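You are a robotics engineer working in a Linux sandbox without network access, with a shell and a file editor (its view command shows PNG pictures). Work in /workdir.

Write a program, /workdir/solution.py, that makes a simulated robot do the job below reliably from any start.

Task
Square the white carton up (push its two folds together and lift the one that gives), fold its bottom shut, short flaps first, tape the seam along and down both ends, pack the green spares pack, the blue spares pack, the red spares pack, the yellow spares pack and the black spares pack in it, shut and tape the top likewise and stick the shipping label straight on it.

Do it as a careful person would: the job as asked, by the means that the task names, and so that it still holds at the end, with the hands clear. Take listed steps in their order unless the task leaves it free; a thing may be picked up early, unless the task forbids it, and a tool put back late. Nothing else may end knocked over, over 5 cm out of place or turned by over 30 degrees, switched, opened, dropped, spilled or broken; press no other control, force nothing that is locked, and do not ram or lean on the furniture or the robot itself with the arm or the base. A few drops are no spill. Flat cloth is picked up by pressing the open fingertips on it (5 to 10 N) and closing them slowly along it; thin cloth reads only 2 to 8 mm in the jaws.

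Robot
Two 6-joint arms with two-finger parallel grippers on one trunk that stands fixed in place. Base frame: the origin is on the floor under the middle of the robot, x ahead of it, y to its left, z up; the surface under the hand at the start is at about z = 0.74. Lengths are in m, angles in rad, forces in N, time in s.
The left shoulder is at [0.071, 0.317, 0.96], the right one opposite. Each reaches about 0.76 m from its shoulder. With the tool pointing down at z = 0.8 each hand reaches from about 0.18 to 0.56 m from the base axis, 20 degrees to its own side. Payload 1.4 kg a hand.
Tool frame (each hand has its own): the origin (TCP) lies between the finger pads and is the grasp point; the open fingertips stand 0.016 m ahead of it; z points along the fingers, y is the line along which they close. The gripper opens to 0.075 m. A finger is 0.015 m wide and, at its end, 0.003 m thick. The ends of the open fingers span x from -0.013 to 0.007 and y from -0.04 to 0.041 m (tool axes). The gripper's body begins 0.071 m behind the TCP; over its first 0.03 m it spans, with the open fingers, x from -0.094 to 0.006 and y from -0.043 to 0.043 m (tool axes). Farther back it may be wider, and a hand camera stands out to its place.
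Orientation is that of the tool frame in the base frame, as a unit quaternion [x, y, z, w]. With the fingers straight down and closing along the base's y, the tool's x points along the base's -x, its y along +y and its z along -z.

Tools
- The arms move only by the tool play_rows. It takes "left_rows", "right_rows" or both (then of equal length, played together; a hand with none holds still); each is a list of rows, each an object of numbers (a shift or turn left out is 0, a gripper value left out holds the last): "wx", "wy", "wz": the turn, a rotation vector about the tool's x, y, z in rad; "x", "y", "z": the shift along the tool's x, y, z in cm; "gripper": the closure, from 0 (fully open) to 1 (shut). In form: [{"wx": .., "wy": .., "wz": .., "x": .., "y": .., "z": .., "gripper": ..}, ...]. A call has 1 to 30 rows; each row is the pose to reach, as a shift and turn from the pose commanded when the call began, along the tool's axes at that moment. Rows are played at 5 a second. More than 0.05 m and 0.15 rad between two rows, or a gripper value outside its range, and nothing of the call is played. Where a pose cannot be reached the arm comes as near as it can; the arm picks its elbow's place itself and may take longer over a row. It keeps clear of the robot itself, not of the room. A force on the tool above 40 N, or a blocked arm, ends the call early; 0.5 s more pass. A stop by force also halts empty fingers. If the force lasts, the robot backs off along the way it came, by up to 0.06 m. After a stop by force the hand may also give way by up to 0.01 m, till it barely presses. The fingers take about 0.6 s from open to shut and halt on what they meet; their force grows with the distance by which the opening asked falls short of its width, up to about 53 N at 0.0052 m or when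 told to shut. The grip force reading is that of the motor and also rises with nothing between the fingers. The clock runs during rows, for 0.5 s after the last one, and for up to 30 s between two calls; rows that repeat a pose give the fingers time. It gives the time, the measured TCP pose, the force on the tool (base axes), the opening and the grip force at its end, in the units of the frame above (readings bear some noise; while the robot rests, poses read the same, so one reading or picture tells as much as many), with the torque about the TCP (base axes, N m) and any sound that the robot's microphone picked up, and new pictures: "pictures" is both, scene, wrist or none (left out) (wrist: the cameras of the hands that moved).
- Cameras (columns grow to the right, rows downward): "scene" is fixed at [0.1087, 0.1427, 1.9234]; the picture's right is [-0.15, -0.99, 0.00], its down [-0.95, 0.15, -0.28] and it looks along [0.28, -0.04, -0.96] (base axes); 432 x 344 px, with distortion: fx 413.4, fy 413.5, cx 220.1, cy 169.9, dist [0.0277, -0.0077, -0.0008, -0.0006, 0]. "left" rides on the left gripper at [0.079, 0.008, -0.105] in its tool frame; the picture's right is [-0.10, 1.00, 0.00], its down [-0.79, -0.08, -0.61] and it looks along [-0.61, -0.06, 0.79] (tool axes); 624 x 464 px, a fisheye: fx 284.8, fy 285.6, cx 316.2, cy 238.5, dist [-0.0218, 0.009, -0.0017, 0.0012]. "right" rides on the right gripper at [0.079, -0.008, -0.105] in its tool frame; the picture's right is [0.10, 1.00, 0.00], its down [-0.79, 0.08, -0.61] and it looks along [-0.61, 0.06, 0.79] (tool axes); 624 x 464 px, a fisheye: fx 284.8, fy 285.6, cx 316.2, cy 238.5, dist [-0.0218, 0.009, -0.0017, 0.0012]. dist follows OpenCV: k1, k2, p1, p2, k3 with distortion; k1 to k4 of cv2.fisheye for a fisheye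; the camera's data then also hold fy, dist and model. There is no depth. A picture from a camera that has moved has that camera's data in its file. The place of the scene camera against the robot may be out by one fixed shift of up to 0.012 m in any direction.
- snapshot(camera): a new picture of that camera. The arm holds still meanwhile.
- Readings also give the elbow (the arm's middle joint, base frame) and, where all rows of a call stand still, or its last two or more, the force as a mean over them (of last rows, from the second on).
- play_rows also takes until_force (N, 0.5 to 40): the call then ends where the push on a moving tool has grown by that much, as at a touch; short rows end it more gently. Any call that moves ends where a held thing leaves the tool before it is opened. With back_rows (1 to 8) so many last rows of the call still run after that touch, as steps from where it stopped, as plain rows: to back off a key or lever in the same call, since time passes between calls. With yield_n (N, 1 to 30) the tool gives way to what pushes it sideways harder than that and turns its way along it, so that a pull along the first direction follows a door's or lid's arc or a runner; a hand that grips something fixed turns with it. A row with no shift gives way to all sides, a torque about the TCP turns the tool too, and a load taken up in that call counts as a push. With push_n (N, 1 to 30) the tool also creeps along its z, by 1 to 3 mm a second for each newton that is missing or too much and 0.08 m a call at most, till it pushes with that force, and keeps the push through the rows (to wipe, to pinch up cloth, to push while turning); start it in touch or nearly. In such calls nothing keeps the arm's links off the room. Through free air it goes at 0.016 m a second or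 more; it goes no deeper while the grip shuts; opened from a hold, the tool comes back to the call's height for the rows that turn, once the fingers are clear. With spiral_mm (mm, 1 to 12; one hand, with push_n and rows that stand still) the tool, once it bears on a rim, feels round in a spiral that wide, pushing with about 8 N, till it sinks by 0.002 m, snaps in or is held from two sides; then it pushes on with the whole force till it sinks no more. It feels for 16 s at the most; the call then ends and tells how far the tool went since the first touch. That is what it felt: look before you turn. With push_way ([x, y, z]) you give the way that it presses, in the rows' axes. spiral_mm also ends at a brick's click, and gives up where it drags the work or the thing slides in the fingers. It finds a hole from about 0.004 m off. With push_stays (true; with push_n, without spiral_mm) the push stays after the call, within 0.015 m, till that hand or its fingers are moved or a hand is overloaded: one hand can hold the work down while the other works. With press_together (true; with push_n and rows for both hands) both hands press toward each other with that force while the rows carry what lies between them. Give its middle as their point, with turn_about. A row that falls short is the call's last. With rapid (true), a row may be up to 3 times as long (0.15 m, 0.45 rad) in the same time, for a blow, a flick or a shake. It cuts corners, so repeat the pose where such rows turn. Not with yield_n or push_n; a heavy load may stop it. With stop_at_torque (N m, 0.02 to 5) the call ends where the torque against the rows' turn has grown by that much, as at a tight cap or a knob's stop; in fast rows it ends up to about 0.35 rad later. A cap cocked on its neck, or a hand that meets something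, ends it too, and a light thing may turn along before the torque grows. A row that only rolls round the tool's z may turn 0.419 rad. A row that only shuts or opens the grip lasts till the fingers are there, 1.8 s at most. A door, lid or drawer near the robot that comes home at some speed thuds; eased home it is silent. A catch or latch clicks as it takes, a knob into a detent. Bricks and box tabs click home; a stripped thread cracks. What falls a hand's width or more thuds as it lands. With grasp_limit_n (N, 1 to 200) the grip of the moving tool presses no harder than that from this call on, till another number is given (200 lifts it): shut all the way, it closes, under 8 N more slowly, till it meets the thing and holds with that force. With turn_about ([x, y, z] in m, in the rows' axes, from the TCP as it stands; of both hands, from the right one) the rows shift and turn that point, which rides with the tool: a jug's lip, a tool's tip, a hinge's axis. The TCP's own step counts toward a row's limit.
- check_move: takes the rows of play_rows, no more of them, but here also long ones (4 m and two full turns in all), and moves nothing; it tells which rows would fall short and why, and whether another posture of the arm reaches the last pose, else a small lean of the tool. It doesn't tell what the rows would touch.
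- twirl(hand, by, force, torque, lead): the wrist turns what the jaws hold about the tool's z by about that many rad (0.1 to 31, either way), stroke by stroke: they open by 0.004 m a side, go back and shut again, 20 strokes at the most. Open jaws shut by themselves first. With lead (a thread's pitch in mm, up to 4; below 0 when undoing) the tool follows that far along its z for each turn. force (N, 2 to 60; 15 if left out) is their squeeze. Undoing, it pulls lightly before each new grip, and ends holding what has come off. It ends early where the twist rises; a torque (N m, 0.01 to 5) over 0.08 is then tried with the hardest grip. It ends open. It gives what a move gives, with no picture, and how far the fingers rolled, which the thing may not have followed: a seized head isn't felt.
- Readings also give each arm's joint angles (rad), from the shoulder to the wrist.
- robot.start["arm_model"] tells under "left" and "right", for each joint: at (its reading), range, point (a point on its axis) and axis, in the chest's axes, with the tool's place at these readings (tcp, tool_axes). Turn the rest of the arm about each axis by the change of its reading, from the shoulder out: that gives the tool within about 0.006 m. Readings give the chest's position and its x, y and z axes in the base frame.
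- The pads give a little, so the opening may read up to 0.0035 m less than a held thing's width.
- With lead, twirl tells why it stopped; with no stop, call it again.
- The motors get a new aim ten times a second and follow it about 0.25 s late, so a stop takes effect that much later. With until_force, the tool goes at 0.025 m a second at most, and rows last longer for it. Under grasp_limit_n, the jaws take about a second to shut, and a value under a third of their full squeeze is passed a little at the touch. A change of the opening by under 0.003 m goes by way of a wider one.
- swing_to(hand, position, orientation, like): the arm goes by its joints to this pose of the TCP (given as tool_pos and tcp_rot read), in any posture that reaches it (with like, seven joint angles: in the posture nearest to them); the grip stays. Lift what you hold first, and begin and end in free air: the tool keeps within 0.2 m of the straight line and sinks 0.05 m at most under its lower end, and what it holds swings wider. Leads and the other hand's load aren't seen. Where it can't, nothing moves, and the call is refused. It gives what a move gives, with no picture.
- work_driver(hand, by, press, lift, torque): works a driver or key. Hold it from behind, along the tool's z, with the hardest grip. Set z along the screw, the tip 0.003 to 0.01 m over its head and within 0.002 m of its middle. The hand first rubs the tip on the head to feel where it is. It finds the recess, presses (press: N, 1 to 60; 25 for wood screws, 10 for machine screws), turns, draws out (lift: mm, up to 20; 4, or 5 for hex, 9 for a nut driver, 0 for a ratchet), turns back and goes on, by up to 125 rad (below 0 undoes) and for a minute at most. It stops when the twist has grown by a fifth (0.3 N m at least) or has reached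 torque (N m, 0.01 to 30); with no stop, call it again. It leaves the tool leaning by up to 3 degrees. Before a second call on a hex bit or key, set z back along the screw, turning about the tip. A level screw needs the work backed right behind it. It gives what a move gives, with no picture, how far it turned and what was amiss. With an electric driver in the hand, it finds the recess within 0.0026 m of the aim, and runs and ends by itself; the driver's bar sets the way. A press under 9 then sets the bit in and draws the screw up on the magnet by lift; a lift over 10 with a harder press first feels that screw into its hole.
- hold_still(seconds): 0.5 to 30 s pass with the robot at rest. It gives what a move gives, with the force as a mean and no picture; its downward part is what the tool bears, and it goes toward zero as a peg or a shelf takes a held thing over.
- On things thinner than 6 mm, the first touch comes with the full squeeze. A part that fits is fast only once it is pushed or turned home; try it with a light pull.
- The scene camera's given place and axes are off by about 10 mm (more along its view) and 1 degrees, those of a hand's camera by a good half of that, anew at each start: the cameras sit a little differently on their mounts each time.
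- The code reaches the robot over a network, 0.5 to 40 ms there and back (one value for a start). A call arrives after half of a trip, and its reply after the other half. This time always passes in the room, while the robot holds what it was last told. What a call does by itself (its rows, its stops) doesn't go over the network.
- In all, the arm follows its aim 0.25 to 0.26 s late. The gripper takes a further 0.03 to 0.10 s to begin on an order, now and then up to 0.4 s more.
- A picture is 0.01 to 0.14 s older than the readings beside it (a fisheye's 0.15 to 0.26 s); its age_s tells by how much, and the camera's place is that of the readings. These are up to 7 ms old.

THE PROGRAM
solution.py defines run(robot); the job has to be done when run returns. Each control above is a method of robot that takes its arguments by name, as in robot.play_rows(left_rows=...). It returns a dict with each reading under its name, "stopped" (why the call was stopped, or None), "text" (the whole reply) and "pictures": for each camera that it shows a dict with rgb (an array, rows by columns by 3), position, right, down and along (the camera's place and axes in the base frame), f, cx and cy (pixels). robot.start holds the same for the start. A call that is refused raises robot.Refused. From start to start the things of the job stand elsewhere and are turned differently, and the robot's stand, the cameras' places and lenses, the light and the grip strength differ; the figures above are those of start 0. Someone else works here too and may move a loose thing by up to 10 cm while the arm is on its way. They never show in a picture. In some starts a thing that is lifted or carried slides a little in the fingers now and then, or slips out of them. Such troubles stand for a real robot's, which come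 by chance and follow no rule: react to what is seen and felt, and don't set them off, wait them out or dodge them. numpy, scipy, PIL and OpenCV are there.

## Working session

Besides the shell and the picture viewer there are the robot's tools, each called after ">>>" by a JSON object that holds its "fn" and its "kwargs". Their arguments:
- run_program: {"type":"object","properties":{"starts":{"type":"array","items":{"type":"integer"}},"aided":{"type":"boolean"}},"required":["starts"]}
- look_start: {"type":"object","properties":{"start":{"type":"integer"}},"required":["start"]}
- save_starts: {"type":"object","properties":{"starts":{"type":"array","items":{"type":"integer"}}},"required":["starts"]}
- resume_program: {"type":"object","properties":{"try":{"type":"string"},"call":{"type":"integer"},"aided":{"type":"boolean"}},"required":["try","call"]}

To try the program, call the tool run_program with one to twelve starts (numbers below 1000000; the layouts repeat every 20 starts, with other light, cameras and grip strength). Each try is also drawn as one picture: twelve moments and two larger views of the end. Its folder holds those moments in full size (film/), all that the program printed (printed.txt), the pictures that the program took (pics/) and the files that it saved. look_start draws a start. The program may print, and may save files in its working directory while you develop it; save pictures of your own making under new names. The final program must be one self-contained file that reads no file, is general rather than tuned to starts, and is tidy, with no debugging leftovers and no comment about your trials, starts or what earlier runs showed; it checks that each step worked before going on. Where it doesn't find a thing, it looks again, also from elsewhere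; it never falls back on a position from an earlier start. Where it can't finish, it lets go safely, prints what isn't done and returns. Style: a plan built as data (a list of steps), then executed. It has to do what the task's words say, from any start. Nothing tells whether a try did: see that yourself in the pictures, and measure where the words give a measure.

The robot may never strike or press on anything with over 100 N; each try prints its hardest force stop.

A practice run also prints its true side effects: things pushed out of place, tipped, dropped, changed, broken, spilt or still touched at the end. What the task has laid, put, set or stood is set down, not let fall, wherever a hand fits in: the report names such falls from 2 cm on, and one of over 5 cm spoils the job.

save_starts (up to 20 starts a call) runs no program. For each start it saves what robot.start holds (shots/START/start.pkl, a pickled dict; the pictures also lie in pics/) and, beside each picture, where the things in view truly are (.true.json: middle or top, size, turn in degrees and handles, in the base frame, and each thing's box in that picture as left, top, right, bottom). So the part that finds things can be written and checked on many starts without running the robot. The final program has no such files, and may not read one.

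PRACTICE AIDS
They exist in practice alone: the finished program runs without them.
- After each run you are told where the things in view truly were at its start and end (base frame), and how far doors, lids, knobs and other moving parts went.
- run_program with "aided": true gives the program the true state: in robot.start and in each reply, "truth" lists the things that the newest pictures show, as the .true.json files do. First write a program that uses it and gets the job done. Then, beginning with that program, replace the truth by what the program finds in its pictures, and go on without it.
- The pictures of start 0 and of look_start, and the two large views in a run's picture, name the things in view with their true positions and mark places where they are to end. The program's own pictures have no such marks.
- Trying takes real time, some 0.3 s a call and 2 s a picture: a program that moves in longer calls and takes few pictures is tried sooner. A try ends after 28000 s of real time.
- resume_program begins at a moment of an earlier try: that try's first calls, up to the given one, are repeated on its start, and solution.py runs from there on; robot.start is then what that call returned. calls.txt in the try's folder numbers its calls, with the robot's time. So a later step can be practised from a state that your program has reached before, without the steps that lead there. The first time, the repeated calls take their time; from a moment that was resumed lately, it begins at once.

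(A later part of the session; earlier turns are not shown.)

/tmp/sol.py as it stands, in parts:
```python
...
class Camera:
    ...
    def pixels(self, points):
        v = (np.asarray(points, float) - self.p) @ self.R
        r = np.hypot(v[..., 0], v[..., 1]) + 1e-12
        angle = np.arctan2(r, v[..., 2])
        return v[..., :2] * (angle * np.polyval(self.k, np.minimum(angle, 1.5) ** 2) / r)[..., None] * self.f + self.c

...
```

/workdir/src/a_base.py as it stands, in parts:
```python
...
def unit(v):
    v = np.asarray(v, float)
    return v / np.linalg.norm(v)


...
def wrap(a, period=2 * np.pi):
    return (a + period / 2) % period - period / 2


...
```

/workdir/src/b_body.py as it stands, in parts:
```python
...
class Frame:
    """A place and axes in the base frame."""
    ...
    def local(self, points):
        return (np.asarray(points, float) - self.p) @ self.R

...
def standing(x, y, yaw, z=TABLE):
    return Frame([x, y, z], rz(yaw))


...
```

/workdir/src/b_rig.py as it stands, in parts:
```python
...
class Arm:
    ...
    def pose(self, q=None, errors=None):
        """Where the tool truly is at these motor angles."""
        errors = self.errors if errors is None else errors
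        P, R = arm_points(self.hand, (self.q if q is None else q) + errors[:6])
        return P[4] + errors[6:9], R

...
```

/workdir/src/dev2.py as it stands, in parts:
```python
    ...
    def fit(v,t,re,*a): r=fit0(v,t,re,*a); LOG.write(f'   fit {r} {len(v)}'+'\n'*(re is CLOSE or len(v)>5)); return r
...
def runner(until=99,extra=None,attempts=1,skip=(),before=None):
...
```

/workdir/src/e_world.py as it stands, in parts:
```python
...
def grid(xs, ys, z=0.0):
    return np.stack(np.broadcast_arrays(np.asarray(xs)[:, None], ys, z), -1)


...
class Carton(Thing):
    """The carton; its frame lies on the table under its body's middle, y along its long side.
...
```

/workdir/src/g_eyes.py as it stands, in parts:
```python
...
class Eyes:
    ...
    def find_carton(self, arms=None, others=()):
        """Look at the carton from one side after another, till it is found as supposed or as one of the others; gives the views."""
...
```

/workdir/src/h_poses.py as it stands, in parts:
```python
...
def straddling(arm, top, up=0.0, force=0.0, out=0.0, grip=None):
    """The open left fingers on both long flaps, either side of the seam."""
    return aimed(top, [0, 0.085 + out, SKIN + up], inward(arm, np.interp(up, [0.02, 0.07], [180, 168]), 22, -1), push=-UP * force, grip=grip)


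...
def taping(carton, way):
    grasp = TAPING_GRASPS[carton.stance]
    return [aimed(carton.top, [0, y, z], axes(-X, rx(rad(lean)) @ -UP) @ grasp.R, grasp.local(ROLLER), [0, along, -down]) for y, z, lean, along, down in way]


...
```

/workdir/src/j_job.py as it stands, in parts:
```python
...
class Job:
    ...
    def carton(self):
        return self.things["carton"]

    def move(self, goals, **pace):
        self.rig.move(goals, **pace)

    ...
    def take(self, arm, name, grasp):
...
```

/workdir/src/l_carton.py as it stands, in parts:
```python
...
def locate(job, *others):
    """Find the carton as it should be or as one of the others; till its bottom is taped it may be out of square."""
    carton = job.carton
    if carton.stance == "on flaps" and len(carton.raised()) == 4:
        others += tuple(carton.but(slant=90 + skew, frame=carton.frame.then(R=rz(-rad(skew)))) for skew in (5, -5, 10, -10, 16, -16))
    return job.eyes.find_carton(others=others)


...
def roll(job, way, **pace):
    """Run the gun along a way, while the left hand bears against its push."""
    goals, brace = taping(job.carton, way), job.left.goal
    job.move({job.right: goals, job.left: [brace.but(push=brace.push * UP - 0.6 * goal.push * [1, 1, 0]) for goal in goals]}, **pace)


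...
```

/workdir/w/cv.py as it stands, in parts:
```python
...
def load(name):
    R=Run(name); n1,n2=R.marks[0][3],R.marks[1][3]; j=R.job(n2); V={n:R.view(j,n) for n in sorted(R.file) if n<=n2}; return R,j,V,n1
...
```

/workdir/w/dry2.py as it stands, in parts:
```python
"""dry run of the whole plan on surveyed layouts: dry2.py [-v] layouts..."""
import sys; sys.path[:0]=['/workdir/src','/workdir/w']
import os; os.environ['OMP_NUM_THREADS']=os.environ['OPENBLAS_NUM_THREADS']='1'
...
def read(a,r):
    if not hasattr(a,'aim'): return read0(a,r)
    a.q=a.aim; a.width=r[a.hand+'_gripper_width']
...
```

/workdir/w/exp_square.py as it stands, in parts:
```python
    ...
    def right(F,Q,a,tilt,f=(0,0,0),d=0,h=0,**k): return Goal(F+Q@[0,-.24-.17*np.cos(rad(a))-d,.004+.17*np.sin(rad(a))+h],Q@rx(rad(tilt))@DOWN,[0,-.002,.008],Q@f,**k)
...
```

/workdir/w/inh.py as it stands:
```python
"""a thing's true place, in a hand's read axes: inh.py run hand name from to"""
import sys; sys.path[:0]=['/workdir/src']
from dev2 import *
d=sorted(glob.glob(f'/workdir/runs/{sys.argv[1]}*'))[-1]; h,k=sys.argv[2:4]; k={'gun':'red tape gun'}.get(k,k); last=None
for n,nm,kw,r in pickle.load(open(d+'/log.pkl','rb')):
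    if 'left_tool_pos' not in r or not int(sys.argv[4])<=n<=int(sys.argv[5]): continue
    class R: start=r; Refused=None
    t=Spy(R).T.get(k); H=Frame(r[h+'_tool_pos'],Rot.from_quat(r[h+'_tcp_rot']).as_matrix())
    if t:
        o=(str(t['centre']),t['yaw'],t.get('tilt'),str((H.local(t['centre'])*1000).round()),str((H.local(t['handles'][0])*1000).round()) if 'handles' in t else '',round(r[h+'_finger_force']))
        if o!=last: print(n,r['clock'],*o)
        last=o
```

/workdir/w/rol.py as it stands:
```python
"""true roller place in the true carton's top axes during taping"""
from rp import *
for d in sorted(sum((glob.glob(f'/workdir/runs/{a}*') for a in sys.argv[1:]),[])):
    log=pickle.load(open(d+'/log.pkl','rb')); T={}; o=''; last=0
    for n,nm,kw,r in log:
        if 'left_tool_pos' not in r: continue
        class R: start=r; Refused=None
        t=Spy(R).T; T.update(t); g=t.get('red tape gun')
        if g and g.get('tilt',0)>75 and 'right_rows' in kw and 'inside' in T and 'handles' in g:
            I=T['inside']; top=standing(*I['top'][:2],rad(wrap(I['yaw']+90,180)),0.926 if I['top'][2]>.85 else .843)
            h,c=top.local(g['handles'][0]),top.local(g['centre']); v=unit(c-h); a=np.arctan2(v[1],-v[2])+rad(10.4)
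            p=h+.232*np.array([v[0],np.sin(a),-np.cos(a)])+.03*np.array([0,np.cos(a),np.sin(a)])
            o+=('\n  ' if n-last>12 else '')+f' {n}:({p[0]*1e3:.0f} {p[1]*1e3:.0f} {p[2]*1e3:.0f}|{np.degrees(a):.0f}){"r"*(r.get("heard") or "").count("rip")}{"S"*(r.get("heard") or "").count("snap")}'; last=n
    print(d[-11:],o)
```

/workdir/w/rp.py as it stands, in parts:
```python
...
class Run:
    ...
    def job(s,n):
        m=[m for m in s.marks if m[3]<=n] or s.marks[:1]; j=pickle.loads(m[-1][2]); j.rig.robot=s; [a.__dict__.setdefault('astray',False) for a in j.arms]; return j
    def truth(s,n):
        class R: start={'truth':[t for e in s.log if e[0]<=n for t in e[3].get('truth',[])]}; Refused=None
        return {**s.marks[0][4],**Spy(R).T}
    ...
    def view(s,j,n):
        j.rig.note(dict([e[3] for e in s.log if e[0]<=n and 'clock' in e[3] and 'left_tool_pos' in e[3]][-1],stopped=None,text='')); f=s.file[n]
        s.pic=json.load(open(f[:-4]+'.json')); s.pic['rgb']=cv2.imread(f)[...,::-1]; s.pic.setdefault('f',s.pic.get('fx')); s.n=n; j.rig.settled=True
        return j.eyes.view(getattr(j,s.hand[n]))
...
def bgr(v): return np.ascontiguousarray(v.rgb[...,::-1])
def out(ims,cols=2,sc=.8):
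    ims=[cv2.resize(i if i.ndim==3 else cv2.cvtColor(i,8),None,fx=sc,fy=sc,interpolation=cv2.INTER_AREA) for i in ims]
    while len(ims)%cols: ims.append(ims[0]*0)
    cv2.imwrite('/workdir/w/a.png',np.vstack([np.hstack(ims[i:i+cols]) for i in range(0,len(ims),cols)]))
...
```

```bash
cd /workdir/w; python - <<'E'
import pickle
log=pickle.load(open('/workdir/runs/092_start48/log.pkl','rb'))
for n,name,kw,r in log:
    if r.get('heard') and n>230: print(n,r['heard'])
print([r['text'] for n,_,_,r in log if n==496][0][:1500])
print({t['name'] for n,_,_,r in log for t in r.get('truth',[])})
E
ls ../runs/092_start48/pics | tail -22
```

```text
242 rip, rip, rip, rip
243 rip, rip
246 rip, rip, rip
250 rip, rip
251 rip
254 snap
495 rip
496 snap, rip, rip, rip, rip
497 rip, rip
500 rip, rip, rip
504 rip, rip
505 rip, snap, rip
508 snap
clock: 970.6
left_tool_pos: [0.4766, -0.0105, 0.8542]
left_tcp_rot: [0.69, 0.691, -0.155, 0.151]
left_contact_force: [-2.5, 2.5, 27.1]
left_torque: [0.07, -0.05, -0.02]
left_gripper_width: 0.0748
left_finger_force: 0.0
left_joint angles: [0.592, 0.939, 0.0, 0.955, 0.998, 1.21, -0.934]
left_elbow: [0.253, 0.17, 1.1161]
right_tool_pos: [0.4763, -0.2342, 1.043]
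right_tcp_rot: [0.114, 0.68, 0.076, 0.721]
right_contact_force: [-3.0, -1.8, 3.3]
right_torque: [0.5, 0.14, 0.03]
right_gripper_width: 0.0219
right_finger_force: 51.1
right_joint angles: [0.253, -0.162, 0.0, 2.599, -0.92, 1.885, 0.255]
right_elbow: [0.038, -0.306, 1.221]
left joints allow a turn about the tool's z of: [1.047, -3.142]
right joints allow a turn about the tool's z of: [1.745, -2.269]
chest position: [-0.0004, -0.0, 0.9601]
chest axes: [[1.0, 0.0, 0.0005], [0.0, 1.0, 0.0], [-0.0005, 0.0, 1.0]]
heard: snap, rip, rip, rip, rip
{'white carton back top flap', 'white carton back bottom flap', 'spares pack', 'shipping label', 'white carton front top flap', 'label feeder', 'carton leaflet', 'white carton right bottom flap', 'white carton left wall', 'white carton front bottom flap', 'white carton left bottom flap', 'white carton right wall', 'white carton', 'white carton right top flap', 'white carton back wall', 'white carton left top flap', 'red tape gun', 'white carton inside'}
575_right.json
575_right.png
582_left.json
582_left.png
583_right.json
583_right.png
589_right.json
589_right.png
598_left.json
598_left.png
611_left.json
611_left.png
612_right.json
612_right.png
620_left.json
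620_left.png
621_right.json
621_right.png
626_right.json
626_right.png
636_right.json
636_right.png
```

View /workdir/runs/092_start48/film.png

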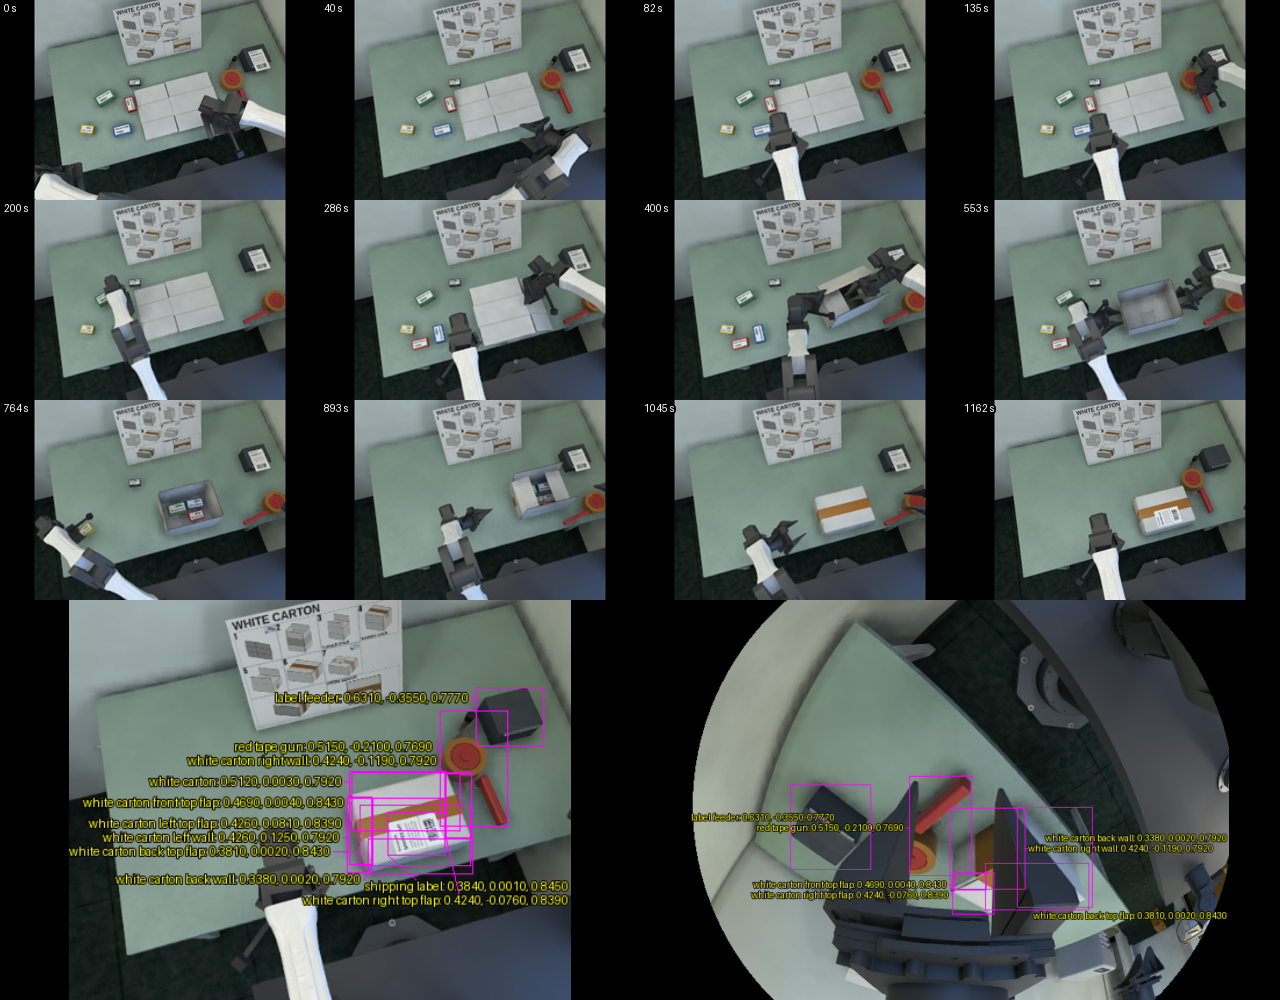

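```bash
cd /workdir/w; grep -h -A0 "taped" ../runs/092_*/trace.txt | tr '\n' ' '; ls ../runs/092_start49/pics | grep png | tail -22 | tr '\n' ' '; ls ../runs/092_start55/pics | grep png | tail -8 | tr '\n' ' '; cat pics.py
```

```text
   taped 1.00 --    taped 1.00 --    taped 1.00 --    taped 1.00 --    taped 1.00 --    taped 0.00 --    taped 0.00 --    taped 1.00 --    taped 1.00 --    taped 0.00 --    taped 0.00 --    taped 1.00 --    taped 1.00 462_left.png 463_right.png 472_left.png 473_right.png 476_left.png 477_right.png 505_right.png 509_right.png 538_left.png 539_right.png 542_left.png 543_right.png 549_left.png 550_right.png 556_right.png 566_left.png 578_left.png 579_right.png 588_left.png 589_right.png 594_right.png 603_right.png 330_left.png 331_right.png 337_left.png 338_right.png 345_right.png 350_right.png 380_left.png 381_right.png """pics.py run n1 n2 ... (snapshot call numbers; negative = from the end)"""
from rp import *
d=sorted(glob.glob(f'/workdir/runs/{sys.argv[1]}*'))[-1]; R=Run(sys.argv[1]); K=sorted(R.file)
a=[x for x in sys.argv[2:] if x[0]!='s']; sc=[float(x[1:]) for x in sys.argv[2:] if x[0]=='s']
out([cv2.imread(R.file[K[int(n)] if int(n)<0 else int(n)]) for n in a],cols=min(len(a),3 if len(a)>4 else 2),sc=(sc or [.7])[0])
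```

```bash
cd /workdir/w; cat > unroll.py <<'E'
"""unrolled tape path: unroll.py run n ..."""
from rp import *
ims=[]
for name,n in zip(sys.argv[1::2],map(int,sys.argv[2::2])):
    R=Run(name); K=[k for k in sorted(R.file) if k>=n][:2]; j=R.job(n); V=[R.view(j,k) for k in K]; I=R.truth(K[-1])['inside']
    C=Carton(standing(*I['top'][:2],rad(wrap(I['yaw']+90,180))),j.carton.stance,shut=90); fit(V,[C],CLOSE); top=C.top; xs=np.arange(.06,-.06,-.0005)
    parts=[]
    for v,P in ((V[0],grid(xs,np.arange(-.1,0.002,.0005),.124)[...,[0,2,1]]),(V[0],grid(xs,np.arange(.124,0,-.0005),SKIN)),(V[1],grid(xs,np.arange(0,-.124,-.0005),SKIN)),(V[1],grid(xs,np.arange(0.002,-.1,-.0005),-.124)[...,[0,2,1]])):
        px=v.pixels(top(P).reshape(-1,3)).reshape(*P.shape[:2],2).astype(np.float32); parts+=[cv2.remap(bgr(v),px,None,1),np.zeros((len(xs),2,3),np.uint8)]
    ims.append(np.hstack(parts))
out(ims,1,.8)
E
python unroll.py 092_start49 479 092_start49 247 092_start55 327 092_start54 514
```

```text
(no output)
```

View /workdir/w/a.png

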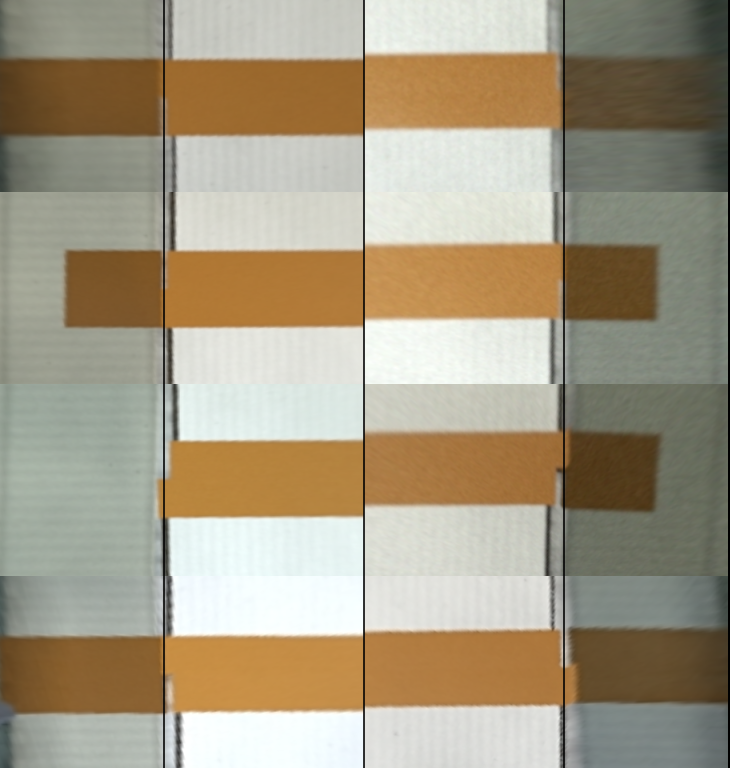

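```bash
cd /workdir/w; cat > rol2.py <<'E'
from rp import *
for d in sorted(sum((glob.glob(f'/workdir/runs/{a}*') for a in sys.argv[1:]),[])):
    RR=Run(os.path.basename(d)); j=RR.job(9999); T={}; o=''; last=0; tr=open(d+'/trace.txt').read()
    est=[(int(m[0]),float(m[1]),float(m[2]),float(m[3])) for m in re.findall(r'#(\d+) misfit \S+ \D+ \d+ \[ *(\S+) +(\S+) *\] (\S+)',tr)]
    for n,nm,kw,r in RR.log:
        if 'left_tool_pos' not in r: continue
        class R: start=r; Refused=None
        t=Spy(R).T; T.update(t); g=t.get('red tape gun')
        if g and g.get('tilt',0)>75 and 'right_rows' in kw and 'inside' in T and 'handles' in g:
            I=T['inside']; st='on flaps' if I['top'][2]>.85 else 'upright'; top=standing(*I['top'][:2],rad(wrap(I['yaw']+90,180)),0.926 if I['top'][2]>.85 else .843)
            h,c=top.local(g['handles'][0]),top.local(g['centre']); v=unit(c-h); j.right.read(r); H=Frame(*j.right.pose()); G=TAPING_GRASPS[st]
            hm,rm=top.local(H(G.local([0,0,.029]))),top.local(H(G.local(ROLLER)))
            if n-last>12: e=[e for e in est if e[0]<n][-1]; o+=f'\n  est {top.local([e[1],e[2],0])[0]*1e3:.0f} {e[3]-np.degrees(top.yaw):.1f}:'; k=0
            if k in (1,3,5,6,7): o+=f'  [read {rm[0]*1e3:.0f} h{(h-hm)[0]*1e3:+.0f} r{(h[0]+.232*v[0]-rm[0])*1e3:+.0f} F{r["right_contact_force"][1]:.0f}]'
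            last=n; k+=1
    print(d[-11:],o)
E
python rol2.py 092 090_start43
```

```text
090_start43 
  est -2 -1.5:  [read -8 h+0 r-1 F-9]  [read -1 h-0 r-0 F-1]  [read 11 h+0 r-2 F-6]  [read -2 h-3 r-3 F6]  [read -4 h+1 r-1 F-9]
  est 9 -1.8:  [read 1 h-1 r-3 F-9]  [read 11 h-2 r-3 F-0]  [read 18 h-0 r-1 F-5]  [read 12 h-5 r-4 F1]  [read 12 h-0 r-4 F-9]
092_start48 
  est -1 -0.5:  [read -6 h-6 r-2 F-7]  [read 0 h-6 r-1 F-2]  [read 6 h-3 r-2 F-6]  [read -7 h-5 r-2 F6]  [read -6 h+0 r-1 F-10]
  est 3 -0.1:  [read 1 h-4 r+1 F-9]  [read 4 h-4 r+0 F-0]  [read 8 h-0 r-0 F-4]  [read 2 h-4 r+2 F5]  [read 1 h+1 r+1 F-5]
092_start49 
  est -1 -0.9:  [read -6 h-2 r-2 F-9]  [read -2 h-4 r-4 F-2]  [read 8 h-5 r-3 F-5]  [read -8 h-7 r-6 F8]  [read -7 h-3 r-5 F-10]
  est 3 0.1:  [read 9 h-2 r+6 F-9]  [read 5 h-3 r+5 F-2]  [read 9 h-5 r+3 F-5]  [read 2 h-7 r+2 F5]  [read 1 h-3 r+4 F-4]
092_start50 
  est -3 -1.0:  [read -9 h-3 r-4 F-6]  [read -0 h-4 r-3 F-2]  [read 13 h-2 r-8 F-5]
092_start51 
092_start52 
  est -4 -1.0:  [read -9 h-5 r-1 F-6]  [read -1 h-5 r-6 F-1]  [read 9 h-3 r-7 F-6]  [read 1 h-6 r-11 F5]  [read -1 h+0 r-10 F-10]
092_start53 
  est -4 -1.7:  [read -10 h-3 r+8 F-7]  [read -1 h-4 r+7 F-0]  [read 9 h-7 r+5 F-5]  [read -4 h-9 r+2 F-2]  [read -3 h-9 r+2 F5]
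092_start54 
  est -1 -0.9:  [read -7 h-1 r-2 F-7]  [read 1 h-0 r-3 F-1]  [read 8 h+2 r-2 F-6]  [read -2 h-3 r-4 F6]  [read -0 h+3 r-3 F-9]
  est 1 0.2:  [read -1 h+1 r+1 F-7]  [read 5 h+2 r+2 F-2]  [read 6 h+6 r+3 F-5]  [read -3 h-0 r+3 F-1]  [read 1 h+4 r+0 F-9]
092_start55 
  est -4 -0.8:  [read -8 h-11 r-7 F-7]  [read 14 h-14 r-37 F-20]  [read -22 h-6 r+0 F-8]  [read -37 h-9 r-2 F1]  [read -38 h-5 r-2 F-9]
  est -2 -0.1:  [read -5 h-12 r-4 F-6]  [read -0 h-13 r-8 F-1]  [read 6 h-8 r-5 F-5]  [read -8 h-11 r-8 F4]  [read -9 h-5 r-7 F-7]
092_start56 
  est -0 -0.3:  [read -3 h-4 r-2 F0]  [read 1 h-5 r-3 F-3]  [read 7 h-0 r-2 F-4]  [read 8 h+1 r-2 F-5]  [read -9 h-3 r-3 F5]
  est 2 0.3:  [read 1 h-3 r+2 F-8]  [read 4 h-2 r+0 F-1]  [read 9 h+2 r+4 F-6]  [read 2 h-1 r+1 F2]  [read -0 h+4 r+2 F-9]
092_start59 
  est -2 -0.9:  [read -5 h-5 r-5 F-7]  [read 1 h-8 r-6 F-2]  [read 11 h-9 r-11 F-5]  [read -4 h-8 r-5 F-4]
```

```bash
cd /workdir; cat > solution.py <<'E'
import sys; sys.path.insert(0,'/workdir/src')
from dev2 import *
def extra(S,job):
    left,right=job.arms
    job.eyes.find_carton([right]); carton,top=job.carton,job.carton.top
    job.take(right,"gun",TAPING_GRASPS[carton.stance])
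    job.go({right: taping(carton, TAPE_START)[0]}, speed=0.16, rest=2)
    roll(job, TAPE_STICK, speed=0.04, rest=3)
    roll(job, [(-0.136,-0.013,15,7,0),(-0.138,-0.01,15,0,0),(-0.142,0.004,15,0,0),(-0.134,0.025,15,0,0),(-0.11,0.026,15,0,0),(-0.11,0.014,15,0,7)], speed=0.03)
    for k in range(1,8):
        job.move({right: taping(carton,[(-0.11+0.018*k,0.014,15+2*k,0,7)])[0].but(top.R[:,0]*-0.004*k)},speed=.03)
    job.move({right: taping(carton,[(-0.05,0.1,15,0,0)])},speed=.05)
    job.put(right); job.move({left: [straddling(left, top, 0.03), straddling(left, top, 0.04, out=0.14)]}, speed=0.08); locate(job)
run=runner(until=9,extra=extra)
E
```

```text
(no output)
```

>>> {"fn": "resume_program", "kwargs": {"try": "092_start55", "call": 197, "aided": true}}

```text
start 55: the program ran to its end; ended at 441 s after 31 calls; force stops 0; side effects: none; picture: runs/093_start55/film.png
truly, at the start (base frame, m): spares pack middle [0.693, 0.422, 0.76], turned 67.0 degrees; white carton inside top [0.367, 0.297, 0.828], turned -91.0 degrees; spares pack middle [0.31, 0.481, 0.756], turned -108.0 degrees; spares pack middle [0.536, 0.522, 0.753], turned 97.0 degrees; spares pack middle [0.351, 0.591, 0.755], turned -114.0 degrees; spares pack middle [0.44, 0.543, 0.752], turned 7.0 degrees; shipping label middle [0.694, -0.191, 0.815], turned -110.0 degrees; white carton back bottom flap middle [0.315, 0.128, 0.752], turned to 0.0 degrees (shut 90.0, open 0.0); white carton back wall middle [0.408, 0.126, 0.752], turned to 178.0 degrees (shut 90.0, open 0.0); white carton back top flap middle [0.502, 0.125, 0.752], turned to 0.0 degrees (shut 90.0, open 0.0); white carton front bottom flap middle [0.318, 0.298, 0.742], turned to 0.0 degrees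 (shut 90.0, open 0.0); white carton left bottom flap middle [0.322, 0.333, 0.749], turned to 0.0 degrees (shut 90.0, open 0.0); red tape gun middle [0.463, -0.156, 0.769], turned 2.0 degrees; white carton left wall middle [0.412, 0.331, 0.749], turned to 2.0 degrees (shut 90.0, open 0.0); white carton front top flap middle [0.505, 0.294, 0.742], turned to 0.0 degrees (shut 90.0, open 0.0); white carton left top flap middle [0.502, 0.33, 0.749], turned to 0.0 degrees (shut 90.0, open 0.0)
truly, at the end (base frame, m): white carton middle [0.393, -0.029, 0.876], turned -83.0 degrees; spares pack middle [0.693, 0.422, 0.76], turned 67.0 degrees; white carton inside top [0.48, -0.017, 0.921], turned -83.0 degrees; spares pack middle [0.31, 0.481, 0.756], turned -108.0 degrees; spares pack middle [0.536, 0.522, 0.753], turned 97.0 degrees; spares pack middle [0.351, 0.591, 0.755], turned -114.0 degrees; spares pack middle [0.44, 0.543, 0.752], turned 7.0 degrees; shipping label middle [0.694, -0.191, 0.815], turned -110.0 degrees; white carton right wall middle [0.496, -0.14, 0.876], turned to 88.5 degrees (shut 90.0, open 0.0); white carton left wall middle [0.464, 0.101, 0.876], turned to 88.5 degrees (shut 90.0, open 0.0); white carton right bottom flap middle [0.491, -0.097, 0.923], turned to 90.0 degrees (shut 90.0, open 0.0); white carton left bottom flap middle [0.469, 0.058, 0.923], turned to 90.0 degrees (shut 90.0, open 0.0); white carton right top flap middle [0.495, -0.14, 0.787], turned to -0.0 degrees (shut 90.0, open 0.0); red tape gun middle [0.335, -0.301, 0.769], turned -81.0 degrees; white carton front bottom flap middle [0.436, -0.023, 0.927], turned to 90.3 degrees (shut 90.0, open 0.0); white carton left top flap middle [0.464, 0.101, 0.787], turned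 to 0.0 degrees (shut 90.0, open 0.0)
truly, parts that move: white carton back bottom flap turns from 90 (shut) to 0 (open) degrees: 0 at the start, -0.4 to 90.3 on the way, 90.3 at the end; white carton back wall turns from 90 (shut) to 0 (open) degrees: 178 at the start, 45 to 178 on the way, 91.5 at the end; white carton back top flap turns from 90 (shut) to 0 (open) degrees: 0 at the start, -0.8 to 4.7 on the way, 4.4 at the end; white carton front bottom flap turns from 90 (shut) to 0 (open) degrees: 0 at the start, -0.2 to 90.3 on the way, 90.3 at the end; white carton left bottom flap turns from 90 (shut) to 0 (open) degrees: 0 at the start, 0 to 134.6 on the way, 90 at the end; white carton left wall turns from 90 (shut) to 0 (open) degrees: 2 at the start, 2 to 135 on the way, 88.5 at the end; white carton front top flap turns from 90 (shut) to 0 (open) degrees: 0 at the start, -2.9 to 2 on the way, -1 at the end; white carton left top flap turns from 90 (shut) to 0 (open) degrees: 0 at the start, 0 to 0 on the way, 0 at the end
t 440.6 real 80
```

```bash
cd /workdir/w; python rol.py 093; ls ../runs/093_start55/pics | grep png | tail -3;  cp ../runs/092_start55/job.pkl ../runs/093_start55/job.pkl; python unroll.py 093_start55 222
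```

```text
093_start55 
   208:(-14 -174 -60|10) 209:(-13 -141 -62|14) 210:(-13 -116 17|15)rrr 211:(-16 -103 16|16)r 212:(-19 -84 16|19) 213:(-24 -64 16|21) 214:(-26 -44 16|24) 215:(-31 -28 15|25) 216:(-33 -9 16|27) 217:(-37 10 17|30)S 218:(-15 -53 102|15)
240_right.png
265_left.png
266_right.png
```

View /workdir/w/a.png

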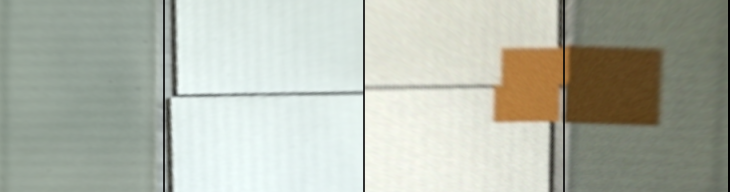

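```bash
cd /workdir/w; python inh.py 092_start52 right gun 298 322; cat ../runs/092_start52/printed.txt; sed -n 1,179p ../src/d_see.py
```

```text
298 547.2 [0.366, -0.505, 0.769] -101.0 0 [ 76. -19.  59.] [-17.  -6.  77.] 0
300 549.1 [0.366, -0.505, 0.769] -101.0 0 [ 57. -16. -16.] [-37.  -3.   2.] 0
301 550.0 [0.366, -0.504, 0.769] -100.0 0 [ 55. -14. -16.] [-37.   0.   2.] 50
302 551.2 [0.366, -0.504, 0.804] -100.0 1 [ 55. -14. -14.] [-37.   1.   3.] 50
303 556.6 [0.47, -0.291, 0.992] 89.0 90 [ 26. -11. -25.] [-68.   4. -19.] 50
304 558.6 [0.47, -0.268, 0.985] 89.0 90 [ 25. -13. -26.] [-68.   3. -19.] 50
305 565.1 [0.468, -0.195, 1.063] 84.0 92 [ 24. -10. -26.] [-70.   3. -18.] 50
306 567.7 [0.467, -0.136, 1.032] 88.0 91 [ 27.  -3. -27.] [-68.   7. -16.] 50
307 570.5 [0.467, -0.136, 1.031] 88.0 91 [ 27.  -4. -27.] [-67.   7. -17.] 50
308 573.8 [0.467, -0.135, 1.031] 89.0 91 [ 27.  -3. -27.] [-67.   7. -16.] 50
309 580.4 [0.463, 0.101, 1.078] -85.0 92 [ 38. -18. -30.] [-56.  -7. -17.] 50
310 582.1 [0.463, 0.143, 1.05] -87.0 92 [ 42. -18. -30.] [-52.  -7. -15.] 50
311 587.0 [0.463, 0.143, 1.049] -87.0 91 [ 41. -17. -30.] [-51.  -6. -14.] 50
312 588.5 [0.462, 0.142, 1.049] -87.0 91 [ 42. -18. -31.] [-51.  -7. -15.] 50
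313 595.1 [0.46, 0.169, 1.014] -91.0 90 [ 41. -12. -33.] [-52.  -4. -18.] 50
314 597.9 [0.462, 0.172, 0.982] -92.0 90 [ 49. -14. -31.] [-45.  -6. -13.] 51
315 599.2 [0.462, 0.173, 0.982] -92.0 90 [ 49. -14. -30.] [-45.  -6. -14.] 50
316 603.5 [0.462, 0.173, 0.982] -92.0 90 [ 49. -14. -30.] [-44.  -6. -13.] 50
317 606.5 [0.461, 0.179, 1.029] -93.0 89 [ 45. -13. -29.] [-49.  -4. -14.] 50
318 613.3 [0.524, -0.455, 1.147] -131.0 58 [ 53. -19. -27.] [-40. -10. -11.] 50
319 616.4 [0.362, -0.503, 0.803] -101.0 3 [ 57. -14. -12.] [-36.   0.   2.] 50
320 617.8 [0.363, -0.508, 0.771] -100.0 1 [ 57. -14. -14.] [-36.  -0.   1.] 50
321 619.0 [0.364, -0.508, 0.769] -102.0 0 [ 61. -12. -17.] [-31.  -0.   2.] 0
322 620.5 [0.364, -0.508, 0.769] -102.0 0 [ 75. -19.  59.] [-17.  -7.  77.] 0
55 74 85 TROUBLE 101 3 the black is not in the left hand
TROUBLE 110 3 the black was not where it had been
179 225 236 250 263 292 327 338 349 370 388 408 428 448 462 475 503 TROUBLE 506 20 the carton has crept out of the tape gun's reach
TROUBLE 526 20 the carton has crept out of the tape gun's reach

 ['tape_seam:274'] Trouble("the carton has crept out of the tape gun's reach")
t 1027.3 real 881
from c_cam import *
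from e_world import *

CELL = 0.003
GREENNESS, WARMTH = np.float32([-0.6, 1, -0.4]), np.float32([1, 0, -1])
CARD_TINT = np.float32([0.37, 0.25, 0.33])
HUES = {"red": (0, 24), "tape": (32, 16), "yellow": (49, 16), "green": (135, 40), "blue": (212, 30)}


def near(value, width):
    return np.clip(2 - 2 * np.abs(value) / width, 0, 1)


def ramp(value, zero, one):
    return np.clip((value - zero) / (one - zero), 0, 1)


def log_colours(rgb, blur):
    return np.log(cv2.GaussianBlur(rgb.astype(np.float32), (0, 0), blur) + 2)


def table_colour(camera):
    """The colour that the bare table has in this camera: the commonest pale green at table height."""
    seen = camera.sample(grid(np.arange(0.2, 0.7, 0.005), np.arange(-0.45, 0.6, 0.005), TABLE), log_colours(camera.rgb, 1.5)).reshape(-1, 3)
    seen = seen[(seen[:, 1] > np.log(60)) & (np.abs(seen @ WARMTH + 0.07) < 0.25)]
    counts, bins = np.histogram(seen @ GREENNESS, np.arange(0.08, 0.22, 0.005))
    like = np.abs(seen @ GREENNESS - bins[np.argmax(np.convolve(counts, np.ones(5), "same"))]) < 0.02
    return np.median(seen[like], 0)


class View(Camera):
    """A hand's picture with maps (0 to 255) of what looks like bare table, white card and so on, and of what is not hidden."""

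    def __init__(self, arm, picture, table):
        super().__init__(picture, *arm.camera(arm.q))
        self.arm, self.q = arm, arm.q
        self.log = log_colours(self.rgb, 0.7) - table
        tint = cv2.GaussianBlur(self.log, (0, 0), 0.8)
        green, warm, light = tint @ GREENNESS, tint @ WARMTH, tint[..., 1]
        hue, depth, value = cv2.split(cv2.cvtColor(np.exp(self.log - CARD_TINT), cv2.COLOR_RGB2HSV))
        maps = {look: near(wrap(hue - middle, 360), width) * ramp(depth, 0.27, 0.42) * ramp(value, 0.1, 0.18) for look, (middle, width) in HUES.items()}
        maps["table"] = ramp(green, -0.06, -0.02) * ramp(green, 0.105, 0.06) * near(warm, 0.2) * near(light + 0.2, 0.9)
        maps["wall"] = ramp(green, 0.005, -0.025) * ramp(green, -0.2, -0.16) * near(warm, 0.5) * ramp(light, -0.85, -0.6)
        maps["card"] = near(green + 0.115, 0.085) * near(warm - 0.03, 0.25) * ramp(light, -0.5, -0.3)
        maps["black"] = ramp(value, 0.5, 0.35) * ramp(depth, 0.5, 0.35) * (1 - maps["table"])
        maps["pale"] = ramp(value, 0.5, 0.7) * ramp(depth, 0.4, 0.25) * (1 - maps["table"])
        self.maps = {look: np.uint8(255 * share) for look, share in maps.items()}
        self.maps.update({"not " + look: 255 - self.maps[look] for look in maps})
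        self.green, self.clear = green, cv2.erode(np.uint8(self.rgb.max(2) > 7), np.ones((3, 3)))

    def cover(self, *bodies):
        """A mask of the pixels that convex bodies, given by their corners, cover."""
        mask = np.zeros_like(self.clear)
        for corners in bodies:
            points = np.linspace(corners[:, None], corners, 9 if len(corners) < 50 else 4).reshape(-1, 3)
            sight = (points - self.p) @ self.R
            points = points[sight[:, 2] > 0.1 * np.linalg.norm(sight, axis=1)]
            if len(points) > 2:
                cv2.fillConvexPoly(mask, cv2.convexHull(self.pixels(points).astype(np.int32)), 1)
        return mask

    def hide(self, *bodies):
        self.clear &= ~self.cover(*bodies)

    def hide_balls(self, balls):
        for ball, distance in zip(balls, np.linalg.norm(balls[:, :3] - self.p, axis=1)):
            if (ball[:3] - self.p) @ self.R[:, 2] > 0.1 * distance:
                cv2.circle(self.clear, self.pixels(ball[:3]).astype(int).tolist(), int(self.f[0] * (ball[3] + 0.012) / distance), 0, -1)

    def shows(self, look, points):
        """How much each point of a grid looks like this (0 to 1), or nan where it is hidden."""
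        return np.where(self.sample(points, self.clear), self.sample(points, self.maps[look]) / 255, np.nan)

    def silhouette(self, corners):
        """The pairs of corners that bound a convex body in this picture."""
        d = corners - self.p
        d /= np.linalg.norm(d, axis=1)[:, None]
        d = d @ axes(d.sum(0), self.R[:, 0] + self.R[:, 1] * 0.01)
        hull = cv2.convexHull((1000 * d[:, :2] / np.maximum(d[:, 2:], 0.02)).astype(np.float32), returnPoints=False)[:, 0]
        return np.c_[hull, np.roll(hull, -1)]

    def within(self, corners):
        """A mask of the pixels inside a convex body's silhouette, which the lens bends."""
        ends = corners[self.silhouette(corners)]
        rim = self.pixels(np.linspace(ends[:, 0], ends[:, 1], 12, axis=1).reshape(-1, 3))
        return cv2.fillPoly(np.zeros_like(self.clear), [rim.astype(np.int32)], 1) & self.cover(corners)

    def edges(self, frame, outline, reach):
        """Where the picture shows an outline: the edges' ends (in the frame's axes) and the rays to them (camera axes)."""
        corners, inside, outside = outline
        ends = corners[self.silhouette(frame(corners))]
        counts = np.round(np.linalg.norm(ends[:, 1] - ends[:, 0], axis=1) / 0.008).astype(int)
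        share = np.concatenate([(np.arange(n) + 1) / (n + 1) for n in counts])[:, None]
        ends = np.repeat(ends, counts, axis=0)
        a, b = frame(ends[:, 0]), frame(ends[:, 1])
        uv = self.pixels(a + share * (b - a))
        along = self.pixels(a + (share + 1e-3) * (b - a)) - uv
        normal = along[:, ::-1] * [1, -1] / np.linalg.norm(along, axis=1)[:, None]
        steps = np.arange(-reach, reach + 1.0)

        def across(image, offset):
            at = (uv[:, None] + normal[:, None] * (steps + offset)[:, None]).astype(np.float32)
            return cv2.remap(image, at[..., 0], at[..., 1], cv2.INTER_LINEAR).astype(float)

        inner, outer = (np.array([sum(across(self.maps[look], side * k) for k in (2.5, 3.5, 5)) / 765 for look in (inside, outside)]) for side in (-1, 1))
        contrast = (inner[0] - outer[0] + outer[1] - inner[1]) / 2
        slope = np.linalg.norm(across(self.log, 0.7) - across(self.log, -0.7), axis=2)
        worth = (np.minimum(inner[0], outer[1]) > 0.45) * (contrast - 0.25) * np.sqrt(slope) * (1 - 0.3 * (steps / reach) ** 2) * across(self.clear, 0)
        if outside == "table":
            worth *= ramp(np.abs(sum(across(self.green, k) - across(self.green, -k) for k in (2.5, 4, 5.5))) / 3, 0.025, 0.06)
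        row, best = np.arange(len(uv)), np.argmax(worth[:, 1:-1], 1) + 1
        low, top, high = (slope[row, best + k] for k in (-1, 0, 1))
        found = (worth[row, best] > 0) & (top > 0.03)
        shift = steps[best] + np.clip(0.5 * (high - low) / np.maximum(2 * top - low - high, 1e-6), -1, 1)
        return ends[found], self.rays(uv + normal * shift[:, None])[found]


def search(views, pattern, low, high, yaws):
    """How well (0 to 1) the views show a pattern at the best place in an area, and that place."""
    pad = int(max(np.linalg.norm(points, axis=1).max() for *_, points in pattern) / CELL) + 2
    xs, ys = (a + CELL * np.arange(-pad, (b - a) / CELL + pad) for a, b in zip(low, high))
    layers = {}
    for height in {height for _, height, _ in pattern}:
        cells, looks = grid(xs, ys, TABLE + height), {look for look, level, _ in pattern if level == height}
        sums, weight = dict.fromkeys(looks, 0.003), 0.01
        for view in views:
            sight, uv = cells - view.p, view.pixels(cells).astype(np.float32)
            worth = cv2.remap(view.clear, uv, None, cv2.INTER_NEAREST) * np.minimum(0.285 * sight[..., 2] / np.sum(sight ** 2, -1), 1) ** 2
            sums = {look: sums[look] + worth / 255 * cv2.remap(view.maps[look], uv, None, cv2.INTER_LINEAR) for look in looks}
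            weight = weight + worth
        layers.update({(look, height): np.float32(sums[look] / weight) for look in looks})
    best = -1, None
    for yaw in yaws:
        match = 1
        for look, height, points in pattern:
            kernel = np.zeros((2 * pad + 1,) * 2, np.float32)
            np.add.at(kernel, tuple(np.round(points @ rz(yaw).T / CELL + pad).astype(int).T[:2]), 1 / len(points))
            match = match * np.maximum(cv2.matchTemplate(layers[look, height], kernel, cv2.TM_CCORR), 0) ** (1 / len(pattern))
        i, j = np.unravel_index(np.argmax(match), match.shape)
        if match[i, j] > best[0]:
            best = match[i, j], standing(xs[i + pad], ys[j + pad], yaw)
    return best


def fit(views, things, reaches, extra=np.zeros(0), place_cameras=lambda extra: []):
    """Shift and turn things on the table, and with them any unknowns of the cameras, till their outlines match the views.

    place_cameras applies those unknowns and gives how unlikely they are. The result is, for each thing, how many points
    of its outline match.
    """
    start = np.array([[*thing.frame.p[:2], thing.frame.yaw] for thing in things])
    levels = np.array([thing.frame.p[2] for thing in things])
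    values = np.r_[start.ravel(), extra]
    for reach in reaches:
        found = [(i, k, *view.edges(thing.frame, outline, reach)) for i, view in enumerate(views) for k, thing in enumerate(things) for outline in thing.outlines]
        of_view, of_thing = (np.concatenate([np.full(len(item[3]), item[n]) for item in found]) for n in (0, 1))
        ends, rays = (np.concatenate([item[n] for item in found]) for n in (2, 3))

        def misses(values):
            x, y, yaw = values[:start.size].reshape(-1, 3)[of_thing].T[..., None]
            c, s = np.cos(yaw), np.sin(yaw)
            sight = np.stack([x + c * ends[..., 0] - s * ends[..., 1], y + s * ends[..., 0] + c * ends[..., 1], levels[of_thing, None] + ends[..., 2]], -1)
            sight -= np.array([view.p for view in views])[of_view, None]
            normal = np.cross(sight[:, 0], sight[:, 1])
            return 290 * np.einsum("ni,nij,nj->n", normal, np.array([view.R for view in views])[of_view], rays) / np.linalg.norm(normal, axis=1)

        def residuals(values, weights):
            doubts = place_cameras(values[start.size:])
            return np.r_[weights * misses(values), doubts, ((values[:start.size].reshape(-1, 3) - start) / [0.03, 0.03, 0.3]).ravel()]

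        for _ in range(4):
            weights = 0.5 / np.hypot(reach / 6, misses(values))
            r = residuals(values, weights)
            J = np.array([residuals(values + step, weights) - r for step in 1e-6 * np.eye(len(values))]).T / 1e-6
            values = values - np.linalg.solve(J.T @ J, J.T @ r)
            place_cameras(values[start.size:])
        for thing, place, level in zip(things, values[:start.size].reshape(-1, 3), levels):
            thing.frame = standing(*place, level)
    return np.bincount(of_thing, np.abs(misses(values)) < 2, len(things))
```

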